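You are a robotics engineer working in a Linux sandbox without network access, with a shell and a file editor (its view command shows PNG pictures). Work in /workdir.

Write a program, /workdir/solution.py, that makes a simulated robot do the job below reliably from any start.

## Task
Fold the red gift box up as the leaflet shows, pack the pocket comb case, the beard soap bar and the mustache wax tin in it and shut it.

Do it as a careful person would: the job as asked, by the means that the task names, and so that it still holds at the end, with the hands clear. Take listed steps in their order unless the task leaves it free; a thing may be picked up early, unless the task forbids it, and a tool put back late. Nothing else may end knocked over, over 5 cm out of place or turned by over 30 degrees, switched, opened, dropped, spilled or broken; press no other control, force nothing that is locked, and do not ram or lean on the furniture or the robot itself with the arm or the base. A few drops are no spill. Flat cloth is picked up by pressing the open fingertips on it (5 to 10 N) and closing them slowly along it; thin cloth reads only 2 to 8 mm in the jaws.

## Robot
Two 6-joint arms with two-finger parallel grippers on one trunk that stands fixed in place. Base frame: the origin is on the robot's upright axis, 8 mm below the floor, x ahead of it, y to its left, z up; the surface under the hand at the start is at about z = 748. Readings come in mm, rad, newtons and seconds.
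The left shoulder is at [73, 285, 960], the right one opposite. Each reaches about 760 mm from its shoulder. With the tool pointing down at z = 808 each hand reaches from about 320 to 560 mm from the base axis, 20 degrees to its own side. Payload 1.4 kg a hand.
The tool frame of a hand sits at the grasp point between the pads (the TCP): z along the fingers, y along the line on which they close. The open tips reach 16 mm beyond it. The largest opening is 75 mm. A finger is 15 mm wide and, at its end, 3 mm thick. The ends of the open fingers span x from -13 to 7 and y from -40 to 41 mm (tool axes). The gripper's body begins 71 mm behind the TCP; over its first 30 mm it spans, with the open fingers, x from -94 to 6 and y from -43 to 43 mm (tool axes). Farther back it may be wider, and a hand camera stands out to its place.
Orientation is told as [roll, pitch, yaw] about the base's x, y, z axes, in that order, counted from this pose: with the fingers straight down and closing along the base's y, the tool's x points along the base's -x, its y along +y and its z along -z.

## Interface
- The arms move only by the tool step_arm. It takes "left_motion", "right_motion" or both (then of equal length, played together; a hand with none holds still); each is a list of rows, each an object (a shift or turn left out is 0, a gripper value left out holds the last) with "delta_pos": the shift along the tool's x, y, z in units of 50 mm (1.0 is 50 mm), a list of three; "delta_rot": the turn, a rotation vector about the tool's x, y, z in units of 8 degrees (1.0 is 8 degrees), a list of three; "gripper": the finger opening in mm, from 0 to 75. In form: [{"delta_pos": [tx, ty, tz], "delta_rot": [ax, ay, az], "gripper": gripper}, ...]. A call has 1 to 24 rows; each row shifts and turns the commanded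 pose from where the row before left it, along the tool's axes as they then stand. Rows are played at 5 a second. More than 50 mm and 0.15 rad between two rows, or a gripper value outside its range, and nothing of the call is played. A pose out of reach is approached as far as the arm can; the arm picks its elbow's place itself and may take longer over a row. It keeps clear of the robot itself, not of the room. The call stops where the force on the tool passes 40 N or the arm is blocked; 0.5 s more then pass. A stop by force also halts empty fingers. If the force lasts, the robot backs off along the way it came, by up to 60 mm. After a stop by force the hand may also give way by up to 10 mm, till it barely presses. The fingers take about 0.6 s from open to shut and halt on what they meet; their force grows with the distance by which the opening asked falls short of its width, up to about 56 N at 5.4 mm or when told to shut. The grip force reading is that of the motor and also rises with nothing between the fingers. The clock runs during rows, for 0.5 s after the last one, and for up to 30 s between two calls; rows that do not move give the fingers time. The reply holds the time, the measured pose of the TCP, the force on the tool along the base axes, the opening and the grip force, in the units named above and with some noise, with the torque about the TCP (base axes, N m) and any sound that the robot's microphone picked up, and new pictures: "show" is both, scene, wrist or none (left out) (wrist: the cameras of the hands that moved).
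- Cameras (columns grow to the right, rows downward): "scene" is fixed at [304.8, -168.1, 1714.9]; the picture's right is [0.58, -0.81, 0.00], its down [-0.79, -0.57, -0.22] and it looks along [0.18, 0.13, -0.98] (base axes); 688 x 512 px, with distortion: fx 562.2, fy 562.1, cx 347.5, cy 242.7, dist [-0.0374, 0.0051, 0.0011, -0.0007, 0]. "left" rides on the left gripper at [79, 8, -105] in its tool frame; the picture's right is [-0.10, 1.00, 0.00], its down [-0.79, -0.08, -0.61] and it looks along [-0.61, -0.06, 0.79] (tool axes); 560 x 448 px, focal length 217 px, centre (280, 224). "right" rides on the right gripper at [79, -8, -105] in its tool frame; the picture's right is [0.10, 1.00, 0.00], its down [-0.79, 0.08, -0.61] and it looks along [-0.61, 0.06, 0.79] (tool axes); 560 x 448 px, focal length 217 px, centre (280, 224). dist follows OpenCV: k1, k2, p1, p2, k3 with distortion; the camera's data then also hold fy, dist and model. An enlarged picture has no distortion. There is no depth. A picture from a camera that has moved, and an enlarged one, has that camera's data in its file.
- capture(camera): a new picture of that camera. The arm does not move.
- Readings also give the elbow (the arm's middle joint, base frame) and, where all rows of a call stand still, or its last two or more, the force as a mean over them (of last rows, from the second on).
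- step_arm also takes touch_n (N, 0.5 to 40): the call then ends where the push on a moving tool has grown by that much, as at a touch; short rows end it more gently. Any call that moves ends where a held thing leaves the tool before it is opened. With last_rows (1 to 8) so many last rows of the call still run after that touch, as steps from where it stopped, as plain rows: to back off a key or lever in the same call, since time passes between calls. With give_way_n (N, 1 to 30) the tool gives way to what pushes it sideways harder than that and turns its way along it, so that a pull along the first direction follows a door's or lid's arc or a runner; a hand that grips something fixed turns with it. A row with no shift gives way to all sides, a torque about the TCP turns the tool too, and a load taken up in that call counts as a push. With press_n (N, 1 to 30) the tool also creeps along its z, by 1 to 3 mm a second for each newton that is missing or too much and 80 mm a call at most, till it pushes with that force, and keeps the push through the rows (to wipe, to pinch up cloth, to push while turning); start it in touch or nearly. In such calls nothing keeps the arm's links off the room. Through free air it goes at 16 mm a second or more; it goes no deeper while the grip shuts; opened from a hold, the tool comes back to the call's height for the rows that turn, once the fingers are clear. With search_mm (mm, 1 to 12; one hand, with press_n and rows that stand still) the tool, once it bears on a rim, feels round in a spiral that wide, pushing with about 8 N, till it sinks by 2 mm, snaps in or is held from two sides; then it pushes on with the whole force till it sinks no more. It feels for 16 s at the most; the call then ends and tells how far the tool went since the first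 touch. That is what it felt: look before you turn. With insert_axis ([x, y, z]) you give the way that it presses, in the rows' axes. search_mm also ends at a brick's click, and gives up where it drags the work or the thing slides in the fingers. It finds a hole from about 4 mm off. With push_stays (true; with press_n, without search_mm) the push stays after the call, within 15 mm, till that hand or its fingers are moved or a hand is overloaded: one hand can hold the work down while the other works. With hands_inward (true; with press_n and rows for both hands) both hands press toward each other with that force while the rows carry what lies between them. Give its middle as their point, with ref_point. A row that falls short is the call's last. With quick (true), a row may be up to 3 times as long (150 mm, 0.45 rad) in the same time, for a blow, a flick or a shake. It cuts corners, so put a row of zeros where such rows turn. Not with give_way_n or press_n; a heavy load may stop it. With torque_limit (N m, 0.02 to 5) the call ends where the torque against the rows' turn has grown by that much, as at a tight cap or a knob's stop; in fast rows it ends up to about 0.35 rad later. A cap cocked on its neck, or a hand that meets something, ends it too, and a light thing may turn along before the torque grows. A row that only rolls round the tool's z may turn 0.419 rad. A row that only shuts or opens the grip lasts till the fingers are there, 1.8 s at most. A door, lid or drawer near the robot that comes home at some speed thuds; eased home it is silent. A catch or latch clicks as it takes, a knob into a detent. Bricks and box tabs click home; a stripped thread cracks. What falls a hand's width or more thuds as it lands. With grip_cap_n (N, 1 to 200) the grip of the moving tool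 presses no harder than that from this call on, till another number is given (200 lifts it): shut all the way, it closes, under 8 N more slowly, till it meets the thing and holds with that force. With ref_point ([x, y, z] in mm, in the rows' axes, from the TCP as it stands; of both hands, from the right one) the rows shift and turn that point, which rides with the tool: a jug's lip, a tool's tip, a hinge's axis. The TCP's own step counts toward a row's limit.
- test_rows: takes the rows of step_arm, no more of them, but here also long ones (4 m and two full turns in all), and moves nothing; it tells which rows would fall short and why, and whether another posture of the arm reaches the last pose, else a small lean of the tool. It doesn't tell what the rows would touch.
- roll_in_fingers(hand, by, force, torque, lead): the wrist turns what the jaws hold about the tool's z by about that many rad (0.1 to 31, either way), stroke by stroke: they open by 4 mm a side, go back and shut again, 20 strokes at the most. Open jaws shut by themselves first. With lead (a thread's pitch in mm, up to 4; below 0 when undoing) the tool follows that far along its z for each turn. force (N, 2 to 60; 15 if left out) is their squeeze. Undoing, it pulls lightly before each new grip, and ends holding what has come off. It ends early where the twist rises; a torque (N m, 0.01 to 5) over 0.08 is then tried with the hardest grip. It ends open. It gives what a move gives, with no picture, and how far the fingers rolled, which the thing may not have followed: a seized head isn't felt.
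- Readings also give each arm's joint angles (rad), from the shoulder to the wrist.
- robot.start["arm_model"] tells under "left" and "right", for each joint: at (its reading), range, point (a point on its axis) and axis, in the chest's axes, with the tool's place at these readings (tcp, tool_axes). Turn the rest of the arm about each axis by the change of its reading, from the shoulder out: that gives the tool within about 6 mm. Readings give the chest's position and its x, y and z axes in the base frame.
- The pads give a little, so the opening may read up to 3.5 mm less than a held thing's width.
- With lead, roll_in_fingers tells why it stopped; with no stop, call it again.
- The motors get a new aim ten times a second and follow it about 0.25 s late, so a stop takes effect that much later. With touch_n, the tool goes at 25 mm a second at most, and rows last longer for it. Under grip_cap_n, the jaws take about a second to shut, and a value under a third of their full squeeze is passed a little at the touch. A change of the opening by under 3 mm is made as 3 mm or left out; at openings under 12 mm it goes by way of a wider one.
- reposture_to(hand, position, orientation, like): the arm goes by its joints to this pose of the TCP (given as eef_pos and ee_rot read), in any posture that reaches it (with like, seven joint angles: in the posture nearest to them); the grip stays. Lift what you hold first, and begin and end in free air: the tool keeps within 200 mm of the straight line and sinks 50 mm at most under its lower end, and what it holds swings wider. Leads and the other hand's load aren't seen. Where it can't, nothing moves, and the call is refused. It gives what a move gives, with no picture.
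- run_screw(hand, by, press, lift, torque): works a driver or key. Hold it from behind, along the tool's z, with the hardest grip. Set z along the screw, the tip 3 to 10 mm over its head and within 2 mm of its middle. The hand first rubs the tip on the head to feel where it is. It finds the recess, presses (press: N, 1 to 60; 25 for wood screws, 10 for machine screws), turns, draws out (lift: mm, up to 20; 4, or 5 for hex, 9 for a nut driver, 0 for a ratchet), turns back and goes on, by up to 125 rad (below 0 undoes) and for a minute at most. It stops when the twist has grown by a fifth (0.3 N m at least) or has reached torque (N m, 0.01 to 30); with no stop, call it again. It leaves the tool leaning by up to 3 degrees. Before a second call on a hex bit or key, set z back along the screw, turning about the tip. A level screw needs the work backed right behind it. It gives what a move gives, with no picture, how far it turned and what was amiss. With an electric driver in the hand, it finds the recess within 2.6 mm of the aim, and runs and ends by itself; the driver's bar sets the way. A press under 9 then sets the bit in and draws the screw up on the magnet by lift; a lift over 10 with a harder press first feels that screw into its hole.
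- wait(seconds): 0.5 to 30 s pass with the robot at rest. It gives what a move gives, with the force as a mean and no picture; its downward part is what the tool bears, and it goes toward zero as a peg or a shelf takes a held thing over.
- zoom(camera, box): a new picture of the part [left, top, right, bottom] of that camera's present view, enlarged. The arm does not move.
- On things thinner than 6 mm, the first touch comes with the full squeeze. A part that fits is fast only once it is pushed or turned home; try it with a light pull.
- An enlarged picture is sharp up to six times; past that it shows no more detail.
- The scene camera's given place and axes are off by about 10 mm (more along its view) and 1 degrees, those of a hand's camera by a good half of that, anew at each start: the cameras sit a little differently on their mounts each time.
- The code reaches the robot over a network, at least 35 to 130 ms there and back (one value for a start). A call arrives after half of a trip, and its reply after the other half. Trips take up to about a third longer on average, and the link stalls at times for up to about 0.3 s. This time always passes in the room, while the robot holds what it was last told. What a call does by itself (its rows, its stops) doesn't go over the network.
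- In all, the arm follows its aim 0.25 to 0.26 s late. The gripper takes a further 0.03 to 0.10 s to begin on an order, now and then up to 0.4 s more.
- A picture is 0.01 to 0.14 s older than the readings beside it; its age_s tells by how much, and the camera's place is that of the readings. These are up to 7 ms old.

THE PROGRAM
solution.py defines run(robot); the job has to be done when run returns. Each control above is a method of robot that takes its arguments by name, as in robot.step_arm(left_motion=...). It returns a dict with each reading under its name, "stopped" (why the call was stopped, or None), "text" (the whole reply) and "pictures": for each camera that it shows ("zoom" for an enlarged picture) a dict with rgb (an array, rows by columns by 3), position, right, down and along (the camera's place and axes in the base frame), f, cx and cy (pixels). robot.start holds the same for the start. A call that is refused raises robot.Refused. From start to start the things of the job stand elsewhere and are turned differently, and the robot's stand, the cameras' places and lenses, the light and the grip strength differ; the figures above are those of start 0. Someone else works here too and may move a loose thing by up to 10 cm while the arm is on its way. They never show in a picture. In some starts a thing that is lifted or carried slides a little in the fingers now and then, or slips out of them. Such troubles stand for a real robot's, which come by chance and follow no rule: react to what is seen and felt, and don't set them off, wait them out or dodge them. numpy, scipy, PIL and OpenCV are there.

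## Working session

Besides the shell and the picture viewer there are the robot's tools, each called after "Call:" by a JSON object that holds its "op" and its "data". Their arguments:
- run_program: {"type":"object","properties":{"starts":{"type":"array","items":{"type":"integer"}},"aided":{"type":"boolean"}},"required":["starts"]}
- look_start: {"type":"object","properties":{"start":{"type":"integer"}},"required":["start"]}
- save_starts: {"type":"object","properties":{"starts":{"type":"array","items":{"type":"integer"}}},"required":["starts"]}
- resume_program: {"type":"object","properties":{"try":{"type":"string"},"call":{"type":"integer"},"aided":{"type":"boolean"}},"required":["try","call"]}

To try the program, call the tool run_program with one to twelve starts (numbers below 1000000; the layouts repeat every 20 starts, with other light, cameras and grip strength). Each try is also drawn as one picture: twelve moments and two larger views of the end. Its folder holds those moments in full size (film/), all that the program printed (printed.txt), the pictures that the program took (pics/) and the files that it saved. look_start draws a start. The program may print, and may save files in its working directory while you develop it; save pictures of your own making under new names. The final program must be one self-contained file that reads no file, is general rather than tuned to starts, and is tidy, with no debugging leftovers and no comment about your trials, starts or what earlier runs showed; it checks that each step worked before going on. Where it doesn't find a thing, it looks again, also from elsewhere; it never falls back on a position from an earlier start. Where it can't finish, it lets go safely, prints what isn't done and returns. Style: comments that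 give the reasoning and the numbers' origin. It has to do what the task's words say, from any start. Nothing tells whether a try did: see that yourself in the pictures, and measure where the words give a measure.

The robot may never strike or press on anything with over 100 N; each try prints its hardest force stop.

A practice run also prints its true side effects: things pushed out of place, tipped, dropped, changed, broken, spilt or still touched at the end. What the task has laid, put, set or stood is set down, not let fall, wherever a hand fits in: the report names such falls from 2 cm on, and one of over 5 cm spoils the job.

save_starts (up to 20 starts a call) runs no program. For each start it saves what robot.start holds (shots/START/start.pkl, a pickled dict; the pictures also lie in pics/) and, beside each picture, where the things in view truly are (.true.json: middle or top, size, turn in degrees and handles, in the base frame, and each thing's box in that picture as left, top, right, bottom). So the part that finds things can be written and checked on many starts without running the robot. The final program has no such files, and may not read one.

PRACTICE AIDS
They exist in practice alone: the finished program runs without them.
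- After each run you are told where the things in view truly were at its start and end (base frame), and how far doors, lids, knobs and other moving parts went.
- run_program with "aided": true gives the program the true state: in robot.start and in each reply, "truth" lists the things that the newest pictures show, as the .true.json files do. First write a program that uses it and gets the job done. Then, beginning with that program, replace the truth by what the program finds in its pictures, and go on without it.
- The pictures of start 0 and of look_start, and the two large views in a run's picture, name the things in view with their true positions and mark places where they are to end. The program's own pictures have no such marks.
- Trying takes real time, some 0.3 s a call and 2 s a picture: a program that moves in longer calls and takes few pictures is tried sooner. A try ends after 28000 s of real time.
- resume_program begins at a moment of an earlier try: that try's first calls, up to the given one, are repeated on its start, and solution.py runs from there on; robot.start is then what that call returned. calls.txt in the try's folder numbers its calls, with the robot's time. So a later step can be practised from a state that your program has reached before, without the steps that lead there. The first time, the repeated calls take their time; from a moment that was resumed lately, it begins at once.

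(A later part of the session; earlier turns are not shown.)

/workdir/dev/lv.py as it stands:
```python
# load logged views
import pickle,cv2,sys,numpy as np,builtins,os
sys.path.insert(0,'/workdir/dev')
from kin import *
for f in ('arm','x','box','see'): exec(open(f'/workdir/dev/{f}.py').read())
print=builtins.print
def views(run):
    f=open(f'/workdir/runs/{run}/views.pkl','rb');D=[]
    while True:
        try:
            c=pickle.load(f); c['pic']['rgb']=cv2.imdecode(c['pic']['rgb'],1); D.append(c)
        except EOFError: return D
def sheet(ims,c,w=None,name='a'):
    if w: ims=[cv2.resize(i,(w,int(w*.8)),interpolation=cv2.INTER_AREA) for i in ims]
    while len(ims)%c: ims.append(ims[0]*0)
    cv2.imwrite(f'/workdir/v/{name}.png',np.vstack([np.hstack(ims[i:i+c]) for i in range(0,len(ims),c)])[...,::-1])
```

```bash
cd /workdir/src; cat p7_pack.py p8_job.py
```

```text
# ---------------------------------------------------------------------------- carrying

def hand_corners(jaws):
    """The corners of a hand, from its fingertips: fingers, body, camera and wrist."""
    return np.array([(x, side * y, z) for side in (-1, 1) for x, y, z in (
        (7, jaws / 2 + 3, 0), (-90, jaws / 2 + 29, -73), (7, jaws / 2 + 29, -73), (-93, 43, -108),
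        (102, 21, -115), (102, 21, -143), (-84, 40, -200))])


class Packer(Folder):
    """Sliding the blank about, and picking up and setting down the three things."""

    def edges(self):
        """Points along the edges of all panels as they are folded now, in the box frame."""
        return Measurement.place(sheet_poses(self.folds), EDGE_SHEET, EDGE)

    def course(self, goal, most_travel=np.inf, most_turn=180):
        """Poses of the box on its way toward the goal; it gives way to the leaflet."""
        pivot = np.array([0, 49., 0])       # the middle of the smallest circle round the blank
        turn = np.clip(yaw_of(inv(self.box) @ goal), -most_turn, most_turn)
        start = apply(self.box, pivot)
        travel = apply(goal, pivot) - start
        travel = unit(travel) * min(norm(travel), most_travel)
        course, edges = [self.box], self.edges()
        for part in np.linspace(0, 1, 7)[1:]:
            T = level(*(start + part * travel), yaw_of(self.box) + part * turn) @ shift(*-pivot)
            while leaflet_room(self.leaflet, apply(T, edges)) < 6:
                T = shift(-2, 0, 0) @ T
            course.append(T)
        return course

    def drag(self, goal):
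        """One stroke of sliding and turning the box toward the goal, with both hands pressing on it."""
        course, plans = self.course(goal, 140, 40), {}
        if self.folding:
            for hand in HANDS:
                self.hold_any_side(hand)
                plans[hand] = [self.own(hand, self.world(hand, self.here(hand), T).pose) for T in course]
        else:
            spots = np.array([(u, v, 4) for u in range(-190, 191, 10) for v in range(-100, 270, 10)
                              if within(OUTLINE, (u, v)) > 16 and (v < 110 or abs(u) < 50)])
            tracks = np.stack([apply(T, spots) for T in course], 1)
            overhang = [min(within(self.table, point) for point in track[::3]) < 12 for track in tracks]
            middle = apply(course[3], (0, 49, 0))
            for hand, side in zip(HANDS, (1, -1)):
                handy = (np.clip(middle[0], 340, 400), middle[1] + 160 * side, middle[2])
                track = tracks[np.where(overhang, np.inf, (norm(tracks - handy, axis=2) ** 2).sum(1)).argmin()]
                R = self.world(hand, aim((0, 0, 0), facing(340, 20, 350)), level(0, 0, 0, -90)).pose[:3, :3]
                plans[hand] = [self.own(hand, pose(R, point), 0) for point in track]
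            self.swing({hand: beside(plans[hand][0], z=45) for hand in HANDS})
            self.go('left', beside(plans['left'][0], z=6), other=[beside(plans['right'][0], z=6)], step=12, exact=True)
        self.go('left', *self.rubbing(plans['left'], 8, .5), other=self.rubbing(plans['right'], 8, .5), step=40)
        self.box = course[-1]
        self.go('left', beside(self.here('left'), z=25), other=[beside(self.here('right'), z=25)], step=10)

    @staticmethod
    def rubbing(track, force, friction):
        """Press down, follow the track in short rows while leaning against the table's friction, and let up."""
        down = np.array([0., 0, -force])
        aims = [track[0]._replace(force=down)] * 2
        for a, b in zip(track, track[1:]):
            pull = friction * force * unit((b.pose - a.pose)[:3, 3])
            aims += [Aim(between(a.pose, b.pose, part), down + pull, None) for part in (1 / 3, 2 / 3, 1)]
        return aims + [aims[-1]] * 2 + [track[-1]._replace(force=down), track[-1]]

    def comfort(self, hand, T, jaws=70):
        """Degrees left to the nearest joint limit at T and above it; below 0 where the hand cannot go."""
        arm, joints, edges = self.arms[hand], [], self.edges()
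        card, faces = apply(self.box, edges[edges[:, 2] > 12]), ConvexHull(hand_corners(jaws)).equations
        for place in T, shift(0, 0, 70) @ T:
            corners = apply(place, hand_corners(jaws))
            near_trunk = (corners[:, 0] < 182) & (corners[:, 2] < 885)
            in_card = (apply(inv(place), card) @ faces[:, :3].T + faces[:, 3] < 3).all(1)
            beyond_table = np.abs(corners[:, 1]) > 590      # there may be a wall
            if near_trunk.any() or in_card.any() or beyond_table.any() or leaflet_room(self.leaflet, corners) < 15:
                return -1
            try:
                joints.append(arm.solve(place))
            except Trouble:
                return -1
        if np.abs(joints[0] - joints[1]).max() > .6:        # the wrist would have to flip over on the way
            return -1
        return np.degrees(np.abs(np.array(joints)[..., None] - arm.chain.limits).min())

    def plan_grip(self, name, place):
        """The fingertips' pose in the thing's frame, or None.  The jaws close across its width, and the
        hand leans toward its camera by an angle that will also suit inside the box."""
        thing, options = THINGS[name], []
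        for turn in range(0, 360, 30 if thing.round else 180):
            for rank, lean in enumerate(thing.leans):
                grip = pose(facing(turn, lean), (0, 0, 4 + 6 * cos_sin(lean)[1]))
                margin = self.comfort(thing.hand, place @ grip)
                if margin > 5:
                    options.append((min(margin, 20) - 4 * rank, grip))
        return max(options, key=lambda option: option[0])[1] if options else None

    def shut(self, hand, force):
        """Close the jaws gently, for as long as they still move."""
        arm = self.arms[hand]
        for _ in range(6):
            width = arm.width
            self.play({hand: [arm.goal._replace(jaws=0)] * 4}, grip_cap_n=force)
            if width - arm.width < 1:
                return

    def pick(self, name):
        """Grip a thing.  Gives its pose and the pose of the fingertips in its frame."""
        thing = THINGS[name]
        hand, place = thing.hand, self.places[name]
        for _ in range(4):
            grip = self.plan_grip(name, place)
            if grip is None:
                self.fetch(name, place)
                raise Trouble(f'the {name} had to be drawn within reach')
            over = self.own(hand, place @ grip, min(75, thing.size[1] + 26))
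            self.swing({hand: beside(over, z=70)}, grip_cap_n=200)
            self.go(hand, beside(over, z=32), exact=True)
            before, place = place, fit_thing(self.hand_view(hand, place[:3, 3], 130), name, place)
            if place is None:
                raise Trouble(f'the {name} is no longer where it was')
            if alike(before, place, 12, .2):
                break
            self.go(hand, beside(over, z=70))       # it has been moved meanwhile
        else:
            raise Trouble(f'the {name} does not stay put')
        at = self.own(hand, place @ grip)
        self.go(hand, beside(at, z=22), beside(at, z=8), step=8, exact=True)
        self.go(hand, at, step=2)
        self.shut(hand, 12)
        self.check_grip(name)
        self.carrying = True
        return place, grip

    def check_grip(self, name):
        if abs(self.arms[THINGS[name].hand].width - THINGS[name].size[1]) > 5:
            raise Trouble(f'the {name} is not in the jaws')

    def let_go(self, name, target, spare):
        """Lower the held thing the last bit, and open the jaws once it rests."""
        hand = THINGS[name].hand
        self.check_grip(name)
        self.go(hand, *[target._replace(force=np.array([0., 0, -2]))] * 2, step=2)
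        self.carrying = False
        self.go(hand, *[target._replace(jaws=self.arms[hand].width + spare)] * 4, grip_cap_n=200)
        self.go(hand, beside(target, z=28), step=10)

    def fetch(self, name, place):
        """Slide a thing that cannot be gripped where it lies toward an easier place, under a fingertip."""
        hand, top = THINGS[name].hand, apply(place, (0, 0, THINGS[name].size[2] + 1))
        side = 1 if hand == 'left' else -1
        end = top + 90 * unit((400, side * 380, top[2]) - top)
        postures = [facing(camera, lean, toward) for camera in range(0, 360, 30)
                    for lean, toward in ((0, 0), (20, 0), (20, 180), (35, 180), (50, 180), (20, 90 * side), (35, 60 * side))]
        R = max(postures, key=lambda R: min(20, *(self.comfort(hand, pose(R, point), 0) for point in (top, end))))
        track = [self.own(hand, pose(R, point), 0) for point in np.linspace(top, end, 5)]
        self.swing({hand: beside(track[0], z=60)})
        self.go(hand, beside(track[0], z=6), step=12, exact=True)
        self.go(hand, *self.rubbing(track, 4, .4), beside(track[-1], z=50))

    def in_the_way(self, name, place):
        """Whether a thing lies on the blank, or where the blank and the hands will sweep the table."""
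        outline = apply(place, thing_outline(name))
        return np.abs(outline[:, 1]).min() < 305 or any(
            within(OUTLINE, point) > -25 for T in self.course(level(335, 0, self.box[2, 3], -90))
            for point in apply(inv(T), outline))

    def put_aside(self, name):
        """Set a thing down on bare table at its hand's side, carrying it no higher than it must go."""
        hand, side = THINGS[name].hand, 1 if THINGS[name].hand == 'left' else -1
        others = np.vstack([apply(self.places[n], thing_outline(n)) for n in THINGS if n != name])
        place, grip = self.pick(name)
        options = [level(x, side * y, self.box[2, 3], yaw_of(place) + turn) for x in range(300, 530, 20)
                   for y in range(340, 500, 20) for turn in range(-90, 91, 30)]
        options.sort(key=lambda T: norm(T[:2, 3] - (420, side * 340)) + .5 * apart(T, place)[0] + 10 * apart(T, place)[1])
        for goal in options:
            outline = apply(goal, thing_outline(name))
            if (norm(outline[:, None] - others, axis=2).min() > 40
                    and not self.in_the_way(name, shift(0, -12 * side, 0) @ goal)
                    and min(within(self.table, point) for point in outline) > 10
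                    and self.comfort(hand, goal @ grip) > 8):
                break
        else:
            self.let_go(name, self.own(hand, place @ grip), 15)
            raise Trouble(f'there is no room for the {name}')
        target = self.own(hand, goal @ grip)
        self.go(hand, beside(self.here(hand), z=36), beside(target, z=36), step=15)
        self.go(hand, beside(target, z=10), step=10, exact=True)
        self.let_go(name, target, 15)
        self.go(hand, beside(target, z=70))

    def pack(self, name):
        """Set a thing down in the box, tilted toward the robot so that the hand clears the open lid."""
        thing = THINGS[name]
        hand, (_, grip) = thing.hand, self.pick(name)
        grip = pose(rz(-yaw_of(grip))) @ grip       # the thing is the same either way round
        target = Aim(thing.berth @ grip, np.zeros(3), None)
        self.go(hand, beside(self.here(hand), z=60), step=15)
        self.swing({hand: beside(target, 190, -40, 78)})
        # The way in slants, so that the wrist cannot come down on the lid's edge.
        way_in = [beside(target, 0, -30, 78), beside(target, 0, -8, 70), beside(target, z=45)]
        self.go(hand, *way_in[:2], exact=True)
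        self.held_view(name)
        self.go(hand, way_in[2], beside(target, z=24), step=10, exact=True)
        self.go(hand, beside(target, z=10), step=5)
        self.let_go(name, target, 8)
        if name == 'comb case':
            # The open hand does not fit beside the front wall, so the comb is shoved there from the middle.
            def finger(v, z):
                return aim((14, v, z), rx(np.interp(v, (0, 28), (12, 21))) @ facing(0, 4), jaws=0)

            self.go(hand, *[finger(15, 32)] * 4, finger(28, 30), finger(28, 10), step=8, exact=True)
            self.go(hand, finger(-2, 10), step=4, exact=True)
            self.go(hand, finger(5, 10), finger(6, 40), step=5)
        self.go(hand, self.here(hand)._replace(jaws=0), *way_in[::-1])


# ---------------------------------------------------------------------------- the job

class Job(Packer):
    """The order of the steps, each with its check."""

    # The farthest that the hands get behind the box; the leading hand's side has u > 0.
    BEHIND = [(146, 200, 25), (295, 240, 62), (353, 227, 36), (-229, 158, 28)]

    def __init__(self, robot):
        super().__init__(robot)
        self.places = {}            # where each thing was last seen
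        self.lead = 'right'         # the hand that works behind the box

    def back_off(self):
        """After a stop: let go, and draw the hands back along their fingers."""
        self.carrying = False
        for hand in sorted(HANDS, key=lambda h: h in self.way_out):
            here = self.here(hand)
            if hand not in self.way_out and here.pose[2, 3] < 215 and (here.pose[0, 3] < 220 or here.pose[2, 3] < 100):
                loose = here._replace(jaws=min(75, self.arms[hand].width + 10))
                self.go(hand, *[loose] * 3, beside(loose, *(-50 * here.pose[:3, 2] + (0, 0, 15))), step=10, grip_cap_n=200)

    def until(self, what, done, action, hand=None, tries=3, **expected):
        """Do the action, draw back and look, until the check passes.  expected: the folds it should leave."""
        for attempt in range(tries + 1):
            if done():
                return
            if attempt == tries:
                raise Failure(f'could not {what}')
            try:
                action()
            except Trouble as trouble:
                print(f'{what}: {trouble}')
                self.back_off()
            self.withdraw()
            self.inspect({crease(hand, name): angle for name, angle in expected.items()})

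    def bend(self, hand, action, least, tries=3, **expected):
        """Repeat a fold until the first of the named panels keeps at least that angle."""
        name = next(iter(expected))
        self.until(f'fold the {crease(hand, name)}', lambda: self.angle(hand, name) >= least, lambda: action(hand),
                   hand, tries, **expected)

    def lock(self, hand, *names):
        """These creases stay square from now on, and are no longer measured."""
        self.locked |= {crease(hand, name) for name in names}
        self.folds.update(dict.fromkeys(self.locked, 90.))

    def slide(self, x, slack=1):
        """Bring the box square before the robot, its middle at that x."""
        goal = level(x, 0, self.box[2, 3], -90)
        self.until('slide the box into place', lambda: alike(self.box, goal, 10 * slack, .05 * slack),
                   lambda: self.drag(goal), tries=14)

    def farthest(self, wanted, points, hand='right'):
        """The x for the box, up to the wanted one, at which those points on that hand's side clear the leaflet."""
        while leaflet_room(self.leaflet, apply(level(wanted, 0, self.box[2, 3], -90) @ MIRROR[hand], points)) < 12:
            wanted -= 2
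        return wanted

    def settle_box(self):
        """Put the box back where the hands work best, if the folding has shoved it away."""
        self.slide(self.farthest(385, np.vstack([self.edges(), self.BEHIND]), self.lead), slack=1.4)

    def clear_table(self):
        self.places = {name: self.find(name) for name in THINGS}
        for name in sorted(THINGS, key=lambda n: -abs(self.places[n][1, 3])):
            if self.in_the_way(name, self.places[name]):
                self.until(f'move the {name} aside', lambda: not self.in_the_way(name, self.locate(name)),
                           lambda: self.put_aside(name), tries=6)
        self.withdraw()

    def locate(self, name):
        self.places[name] = self.find(name)
        return self.places[name]

    def lift_back_wall(self):
        self.lead = max('right', 'left', key=lambda hand: self.farthest(385, self.BEHIND, hand))
        self.slide(self.farthest(335, RIM))
        self.folding = True
        self.lift_wall('back')

    def lift_wall(self, wall):
        def attempt(hand):
            self.bend(hand, lambda h: self.pop_ear(h, wall), 22, tries=6, **{wall + '_ear': 33})
            self.raise_wall(hand, wall)

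        self.bend(self.lead, attempt, 28, **{wall: 40, wall + '_ear': 36})
        self.until(f'flatten the {wall} ear', lambda: self.angle(self.lead, wall + '_ear') < 19,
                   lambda: self.flatten_ear(self.lead, wall), self.lead, **{wall + '_ear': 12})

    def lift_front_wall(self):
        self.slide(self.farthest(388, self.edges()))
        self.lift_wall('front')

    def stand_long_walls(self):
        self.settle_box()
        self.bend(self.lead, self.stand_back, 85, back=92, back_ear=-4)
        self.settle_box()
        self.bend(self.lead, self.stand_front, 85, front=91, front_ear=-5)

    def fold_ears(self):
        for hand in self.lead, OTHER[self.lead]:
            self.settle_box()
            self.bend(hand, self.fold_back_ear, 85, back_ear=93)
            self.bend(hand, self.fold_front_ear, 85, front_ear=93)

    def fold_side(self, hand):
        clicks = self.clicks        # each side has two tabs
        self.settle_box()
        self.until(f'lift the {hand} side', lambda: self.side_lift(hand) > 22, lambda: self.pop_side(hand),
                   hand, 5, top=8, inner=24)
        self.bend(hand, self.raise_side, 35, outer=46, top=8, inner=33)
        self.until(f'crease the {hand} side', lambda: self.side_lift(hand) - self.angle(hand, 'outer') > 52,
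                   lambda: self.crease_ridge(hand), hand, outer=50, top=50, inner=30)
        self.until(f'latch the {hand} side', lambda: self.clicks >= clicks + 2, lambda: self.roll_side(hand),
                   hand, outer=90, top=90, inner=90)
        self.lock(hand, 'outer', 'top', 'inner', 'front_ear', 'back_ear')

    def fold_left_side(self):
        self.fold_side('left')

    def fold_right_side(self):
        self.fold_side('right')
        self.lock(None, 'front', 'back')

    def is_packed(self, name):
        u, v, _ = np.abs(apply(inv(self.box) @ self.locate(name), thing_outline(name))).max(0)
        return u < 88 and v < 60

    def pack_things(self):
        self.settle_box()
        for name in THINGS:
            self.until(f'pack the {name}', lambda: self.is_packed(name), lambda: self.pack(name), tries=6)

    def fold_flaps(self):
        self.settle_box()
        for hand in HANDS:
            self.bend(hand, self.fold_wing, 85, wing=92)
        self.bend('right', self.fold_tuck, 68, tuck=77)

    def shut_lid(self):
        self.settle_box()
        self.bend('right', self.lower_lid, 38, lid=48, tuck=77)
        for hand in HANDS:
            self.lock(hand, 'wing')
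        self.bend('right', self.tuck_in, 66, lid=74, tuck=101)
        self.bend('right', self.press_lid, 87, lid=90)

    STEPS = ('calibrate', 'clear_table', 'lift_back_wall', 'lift_front_wall', 'stand_long_walls', 'fold_ears',
             'fold_left_side', 'fold_right_side', 'pack_things', 'fold_flaps', 'shut_lid')


def run(robot):
    job = Job(robot)
    for number, step in enumerate(job.STEPS):
        try:
            getattr(job, step)()
        except (Trouble, Failure) as reason:
            print(f'Stopped: {reason}.  Not done:', ', '.join(job.STEPS[number:]).replace('_', ' '))
            return
    print('The box is folded, packed and shut.')
```

```bash
cd /workdir/src; cat dev.py mk.sh sim.py ed.py; cat lv.py | head -40
```

```text
# ======================= development layer (never part of the final file) =======================
import pickle,builtins,sys,time,traceback
np.set_printoptions(suppress=True,precision=1,linewidth=200)
def print(*a):
    for f in ('o.txt','trace.txt'): builtins.print(*a,file=open(f,'a'))
def trace(*a): builtins.print(*a,file=open('trace.txt','a'))
GEO=pickle.load(open('/workdir/dev/truthgeo.pkl','rb'))[0]
FULL={'comb case':'pocket comb case','soap bar':'beard soap bar','wax tin':'mustache wax tin'}
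def short(k): return ''.join({'left':'L','right':'R','front':'f','back':'b','lid':'l','tuck':'tk','front_ear':'fe','back_ear':'be','outer':'o','top':'t','inner':'i','wing':'w'}[w] for w in k.split())
def tkey(n): return n.replace('lid wing','wing').replace('wall top','top').replace(' wall','').replace(' ear','_ear').replace(' flap','')
def tfolds(s):
    T={tkey(n[13:]):t for n,t in s.truth.items() if 'now' in t}; A={n:t['now'] for n,t in T.items()}
    def tilt(n):
        a=s.box[:3,:3].T@T[n]['axis']*(1 if 'left' in n else -1); return np.degrees(np.arctan2(a[2],a[1]))
    for n in T:
        if 'back_ear' in n: A.setdefault('back',tilt(n))
        if 'front_ear' in n: A.setdefault('front',-tilt(n))
    for n in T:
        if 'wing' in n: A.setdefault('lid',(tilt(n)+90)%360-90-A.get('back',91 if s.folds['back']>60 else s.folds['back']))
    return A
def tbox(s):
    X=[];Y=[];yaw=None
    for n,t in s.truth.items():
        if n=='red gift box': X.append([0,0]);Y.append(t['centre'][:2]); yaw=t['yaw']; s.__dict__.setdefault('tz',t['foot_top_z'][0])
        if n[13:] in ('front wall','back wall','left outer wall','right outer wall'): X.append(GEO[n[13:]+':pivot']);Y.append(t['pivot'][:2])
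    if yaw is None: return None
    X=np.array(X);Y=np.array(Y);a=X-X.mean(0);b=Y-Y.mean(0); c,n=cos_sin(yaw)
    R=rz(np.degrees(np.arctan2((a[:,0]*b[:,1]-a[:,1]*b[:,0]).sum()+3000*n,(a*b).sum()+3000*c)))
    return s.G@pose(R,np.r_[Y.mean(0)-R[:2,:2]@X.mean(0),s.tz])
def titem(s,n):
    t=s.truth.get(FULL[n]); return None if t is None else s.G@level(*t['centre'][:2],t['foot_top_z'][0],t['yaw'])
def rel(A,B): D=inv(A)@B; return np.r_[D[:2,3],yaw_of(D)]
class Dev(Job):
    G=np.eye(4); calls=0; truth={}; shown={}; nview=0; tag=''; CHEAT=()
    def call(s,control,**a):
        r=Job.call(s,control,**a); s.calls+=1; s.reply={k:v for k,v in r.items() if k!='pictures'}
        new={t['name']:t for t in r.get('truth',[])}; s.truth={**s.truth,**new} if control=='zoom' else new
        for l in r['text'].split('\n'):
            if l.startswith(('stopped','heard')) or 'out of reach' in l: (trace if 'held thing' in l and not s.carrying else print)('  !!',s.calls,where(),l[:170].replace('; the commanded pose is now the measured one',''))
        return r
    def state(s,hands):
        B=tbox(s); A=tfolds(s); ch={k:v for k,v in A.items() if abs(v-s.shown.get(k,0))>(.4 if v<6 else 1.5)}; s.shown={**s.shown,**ch}
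        trace(s.calls,where(),*['%s%s g%.0f F%s'%(h[0].upper(),s.own(h,s.arms[h].tip()).pose[:3,3],s.arms[h].width,np.int32(np.round((inv(s.box@MIRROR[h]))[:3,:3]@s.reply.get(h+'_wrist_force',(0,0,0))))) for h in hands],
            '' if B is None or np.abs(rel(s.box,B)).max()<1.5 else 'box%s'%rel(s.box,B),*["%s=%.*f"%(short(k),int(abs(v)<6),v) for k,v in sorted(ch.items())],
            *['%s%s t%s'%(n[:4],np.int32(np.round(apply(inv(s.arms[THINGS[n].hand].tip())@s.G,s.truth[FULL[n]]['centre']))),s.truth[FULL[n]].get('tilt')) for n in THINGS if s.carrying and FULL[n] in s.truth and norm(titem(s,n)[:3,3]-s.arms[THINGS[n].hand].tip()[:3,3])<40])
    SLOW=()
    def go(s,hand,*a,**k):
        if where() in s.SLOW:
            for x in a: Job.go(s,hand,x,**k); s.hand_view(OTHER[hand],s.arms[hand].tip()[:3,3],90); s.hand_view(hand,s.arms[hand].tip()[:3,3],70); s.state([hand])
            raise Failure('slow')
        Job.go(s,hand,*a,**k); s.state([hand]+[OTHER[hand]]*bool(k.get('other')))
    def wait(s,t): Job.wait(s,t); s.state([])
    def log(s,cam,v):
        pic=s.lastpic; pickle.dump(dict(call=s.calls,cam=cam,by=where(),pic={**pic,'rgb':cv2.imencode('.jpg',pic['rgb'],[1,96,cv2.IMWRITE_JPEG_SAMPLING_FACTOR,cv2.IMWRITE_JPEG_SAMPLING_FACTOR_444])[1]},T=v.T,box=s.box,G=s.G,truth=s.truth,tips={h:a.tip() for h,a in s.arms.items()},widths={h:a.width for h,a in s.arms.items()}),open('views.pkl','ab')); return v
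    def scene_view(s,*a): return s.log('scene',Job.scene_view(s,*a))
    def hand_view(s,h,*a): return s.log(h,Job.hand_view(s,h,*a))
    def calibrate(s):
        Job.calibrate(s); B=tbox(s)
        if B is not None: s.G=s.box@inv(B)
        print('cal',s.calls,'box',s.box[:3,3],'%.0f'%yaw_of(s.box),'gauge',None if B is None else (s.box-B)[:3,3],'leaflet',None if s.leaflet is None else rel(np.eye(4),s.leaflet))
    def inspect(s,creases):
        B0,F0=s.box,dict(s.folds); o=''; s.truth={}
        try: Job.inspect(s,creases)
        finally:
            B=tbox(s); A=tfolds(s)
            if B is not None: o='err%s'%rel(B,s.box) if np.abs(rel(B,s.box)).max()>2 else ''
            pickle.dump(dict(call=s.calls,creases=creases,box0=B0,folds0=F0,box=s.box,folds=dict(s.folds),tbox=B,tfolds=A,tag=s.tag,locked=set(s.locked)),open('insp.pkl','ab'))
            print(s.calls,s.tag,*['mv%s'%np.int32(rel(B0,s.box))]*int(np.abs(rel(B0,s.box)).max()>3),*[o]*bool(o),*['sh%.2f'%s.share]*int(s.share<.72),*['%s=%.0f%s'%(short(k),v,'(%.0f)'%A[k] if abs(A.get(k,v)-v)>4 else '') for k,v in sorted(s.folds.items()) if k in creases or (abs(v-F0[k])>6 or abs(A.get(k,v)-v)>8) and k[-3:] not in('top','ner')])
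    def find(s,n):
        T=Job.find(s,n); A=titem(s,n); trace('find',n,rel(np.eye(4),T))
        if A is not None and norm((T-A)[:2,3])>5: print('  find err',n,(T-A)[:2,3])
        if s.folds['back']>60 and abs(rel(s.box,T)[0])<100: print('  in',n[:4],np.int32(rel(s.box,T)))
        return T
    def held_view(s,n): s.hand_view(THINGS[n].hand,s.arms[THINGS[n].hand].tip()[:3,3],90)
    def save(s,name):
        d={k:v for k,v in s.__dict__.items() if k not in('robot','views','lastpic')}; d['arms']={h:{**a.__dict__,'goal':tuple(a.goal),'chain':a.chain.__dict__} for h,a in s.arms.items()}; d['way_out']={}
        pickle.dump(d,open(name+'.pkl','wb')); print('--',name,s.calls)
def where():
    f=sys._getframe(1)
    while f and (f.f_code.co_name in ('call','play','go','wait','state','swing','settle','log','scene_view','hand_view','<listcomp>','<lambda>','enter','leave')): f=f.f_back
    return '%s:%d'%(f.f_code.co_name,f.f_lineno-f.f_code.co_firstlineno) if f else '?'
_vi=View.__init__
def _v(s,p,T): Dev.lastpic=p; _vi(s,p,T)
View.__init__=_v
def _tagged(n):
    f=getattr(Job,n)
    def g(s,*a,**k): s.tag=n+''.join(' '+x[0] for x in a if isinstance(x,str)); return f(s,*a,**k)
    setattr(Dev,n,g)
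for _n in 'drag put_aside pack pop_ear raise_wall flatten_ear stand_back stand_front fold_back_ear fold_front_ear pop_side raise_side crease_ridge roll_side fold_wing fold_tuck lower_lid tuck_in press_lid'.split(): _tagged(_n)
def load(robot,f):
    s=Dev.__new__(Dev); s.__dict__=pickle.load(open(f,'rb')); s.robot=robot
    for h,d in list(s.arms.items()):
        a=Arm.__new__(Arm); a.__dict__=d; c=Chain.__new__(Chain); c.__dict__=d['chain']; a.chain=c; a.goal=Waypoint(*a.goal); s.arms[h]=a
    return s
RESUME=UNTIL=None
def run(robot):
    steps=Job.STEPS; t0=time.time()
    if RESUME: s=load(robot,'/workdir/runs/%s/%s.pkl'%RESUME); steps=steps[steps.index(RESUME[1])+1:]
    else: s=Dev(robot)
    try:
        for step in steps:
            getattr(s,step)(); s.save(step)
            if step==UNTIL: break
        else: print('DONE')
    except (Trouble,Failure) as e: print('FAILED',s.calls,repr(e),[f'{f.name}:{f.lineno}' for f in traceback.extract_tb(e.__traceback__)][1:])
    except Exception: print('CRASH',traceback.format_exc())
    print('real %.0f s'%(time.time()-t0))
# sh mk.sh [python lines appended]  -> dev build;  FINAL=1 sh mk.sh -> final build
cd /workdir/src; cat p[0-9]*.py > ../solution.py
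[ -n "$FINAL" ] || { cat dev.py >> ../solution.py; echo "$*" >> ../solution.py; }
python3 -m py_compile ../solution.py
# whole job in an ideal world, for every layout: reach, logic and clearances.  python3 sim.py "range(20)" [seed] [last step]
import dry; from dry import *
import json,pickle,traceback
cv2.setNumThreads(1); np.set_printoptions(suppress=True,precision=0)
FULL={'comb case':'pocket comb case','soap bar':'beard soap bar','wax tin':'mustache wax tin'}
class S(Job):
    def play(s,paths,**o):
        n=max(map(len,paths.values())); w=s.tag+'/'+dry.where().split('<')[0]
        def rec(k,v,lim):
            if v<lim and v<s.m.get((k,s.tag),(999,))[0]: s.m[k,s.tag]=(round(v),w)
        for k in range(n):
            for h,p in paths.items():
                a=s.arms[h]
                if p: a.goal=p[min(k,len(p)-1)]; a.q=a.goal.q; a.width=max(a.goal.jaws,s.grab)
            if k%4==2 or k==n-1:
                pp={h:D.parts(s,h) for h in HANDS}
                if apart(s.arms['left'].tip(),s.arms['right'].tip())[0]<300: rec('gap',viz.mind(pp['left'],pp['right'])[0],8)
                for h in paths:
                    P=np.vstack(pp[h][:-2]); rec('body',np.hypot(np.maximum(P[:,0]-130,0),np.maximum(P[:,2]-830,0))[np.abs(P[:,1])<330].min(initial=99)-42,4)
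                    rec('low',min(Q[:,2].min() for Q in pp[h][2:4]+pp[h][6:])-s.box[2,3],10); rec('leaf',leaflet_room(s.leaflet,P[P[:,2]<s.box[2,3]+265]) if (P[:,2]<s.box[2,3]+265).any() else 99,6); rec('wall',600-np.abs(np.vstack(pp[h])[:,1]).max(),0)
                    for nm,T in s.true.items():
                        if nm!=s.arg and not (s.folding and abs(T[1,3])<100): rec(nm[:4],norm(np.maximum(np.abs(apply(inv(T),P))-np.array(THINGS[nm].size)*(.5,.5,1),0),axis=1).min(),6)
    def settle(s,h): pass
    def wait(s,t): pass
    def held_view(s,n): pass
    def hand_view(s,*a): return s
    def find(s,n): s.tag='find'; s.park(); return s.true[n]
    def pick(s,n): r=Job.pick(s,n); s.grip=r[1]; return r
    def let_go(s,n,t,sp): s.true[n]=s.world(THINGS[n].hand,t).pose@inv(s.grip); Job.let_go(s,n,t,sp); s.grab=0
    def fetch(s,n,p):
        h=THINGS[n].hand; Job.fetch(s,n,p); s.true[n]=level(*s.arms[h].tip()[:2,3],p[2,3],yaw_of(p)); s.log.append('fetch')
    def inspect(s,ex):
        s.folds.update(ex); s.box=s.box@level(*s.rng.normal(0,2.5,2),0,s.rng.normal(0,1)) if s.folding or s.tag=='drag' else s.box
        if leaflet_room(s.leaflet,apply(s.box,s.edges()))<-3: s.log.append('CARD-LEAF')
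def tagged(n):
    f=getattr(Job,n)
    def g(s,a,*b):
        s.tag=n; s.arg=a if isinstance(a,str) else ''
        if n in('drag','put_aside'): s.log.append(n[0].upper()+s.arg[:1])
        try: return f(s,a,*b)
        except Trouble as t:
            if 'drawn' not in str(t): s.log.append('[%s %s]'%(' '.join('%s:%s'%(f.name,f.line[:28]) for f in traceback.extract_tb(t.__traceback__)[1:2]),str(t)[4:]))
            raise
    setattr(S,n,g)
for n in 'drag put_aside pack pop_ear raise_wall flatten_ear stand_back stand_front fold_back_ear fold_front_ear pop_side raise_side crease_ridge roll_side fold_wing fold_tuck lower_lid tuck_in press_lid'.split(): tagged(n)
_r=S.roll_side
def roll(s,h): _r(s,h); s.clicks+=2
S.roll_side=roll; dry.print=lambda *a:None
LEAF={0:(704,-79,-99),2:(640,-86,-91),3:(582,74,-88),7:(662,85,-96),11:(581,-163,-98),1:(640,-25,-88),4:(625,105,-86),5:(590,0,-92),6:(625,40,-88),8:(670,-165,-98),9:(665,45,-95),10:(670,155,-101),12:(645,-120,-87),13:(595,-50,-104),14:(595,-70,-100),15:(640,80,-80),16:(715,-40,-90),17:(690,-80,-87),18:(670,-40,-86),19:(680,-150,-88)}
def one(i,seed,last):
    T={t['name']:t for f in glob.glob(f'/workdir/shots/{i}/pics/*.true.json') for t in json.load(open(f))['things']}; P=lambda t:level(*t['centre'][:2],t['foot_top_z'][0],t['yaw'])
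    class R: start=pickle.load(open(f'/workdir/shots/{i}/start.pkl','rb'))
    s=S(R); s.rng=np.random.default_rng(i+100*seed); s.box=P(T['red gift box']); s.true={n:P(T[FULL[n]]) for n in THINGS}; s.m={}; s.log=[]; s.grab=0; s.arg=s.tag=''
    if seed:
        n=list(THINGS)[s.rng.integers(3)]; s.true[n]=shift(*s.rng.uniform(-60,60,2),0)@s.true[n]
    for a in s.arms.values(): a.offsets=np.radians(s.rng.normal(0,1,6)*[.5,.5,.5,2.2,2.2,2.2])
    s.leaflet=level(*LEAF[i][:2],s.box[2,3],LEAF[i][2]); e={16:280,0:258,8:250,9:240,18:235,19:245}.get(i,170); s.table=np.array([(e,-520),(700,-520),(700,520),(e,520)])
    try:
        for step in Job.STEPS[1:]:
            getattr(s,step)(); s.log.append('.')
            if step==last: break
    except (Trouble,Failure) as t: s.log.append('FAIL %s %s'%(t,[f.name for f in traceback.extract_tb(t.__traceback__)[1:4]]))
    L=[x for k,x in enumerate(s.log) if len(x)<8 or x[:25] not in [y[:25] for y in s.log[:k]]]
    return f'{i} {s.lead[0]} '+''.join(L)+' '+' '.join('%s%d@%s'%(k[0],*v) for k,v in s.m.items())
if __name__=='__main__':
    import multiprocessing as mp
    a=sys.argv+['0','']
    with mp.Pool(2) as p: print(*p.starmap(one,[(i,int(a[2]),a[3]) for i in eval(a[1])],1),sep='\n')
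def sub(f,a,b):
    s=open(f).read(); assert a in s,(f,a); open(f,'w').write(s.replace(a,b))
def cut(f,a,b,new):
    s=open(f).read(); i=s.index(a); j=s.index(b,i) if b else len(s); open(f,'w').write(s[:i]+new+s[j:])
# offline access to logged views
import pickle,cv2,sys,glob,os,numpy as np
exec(''.join(open(f).read() for f in sorted(glob.glob('/workdir/src/p[0-9]*.py'))))
np.set_printoptions(suppress=True,precision=1,linewidth=200)
def stream(p):
    if not os.path.exists(p): return []
    f=open(p,'rb');D=[]
    while True:
        try: D.append(pickle.load(f))
        except EOFError: return D
def views(run): return stream(f'/workdir/runs/{run}/views.pkl')
def rgb(c): return cv2.imdecode(c['pic']['rgb'],1)
def view(c): return View({**c['pic'],'rgb':rgb(c)},c['T'])
def insp(run):
    V=views(run); I=stream(f'/workdir/runs/{run}/insp.pkl')
    for i in I: i['views']=[v for v in V if v['call']<=i['call'] and v['by'].startswith(('inspect','survey'))][-3:]; i['run']=run
    return I
def sheet(ims,c,w=None,name='a'):
    if w: ims=[cv2.resize(np.uint8(i),(w,int(w*.78)),interpolation=cv2.INTER_AREA) for i in ims]
    while len(ims)%c: ims.append(ims[0]*0)
    cv2.imwrite(f'/workdir/v/{name}.png',np.vstack([np.hstack(ims[i:i+c]) for i in range(0,len(ims),c)])[...,::-1])
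```

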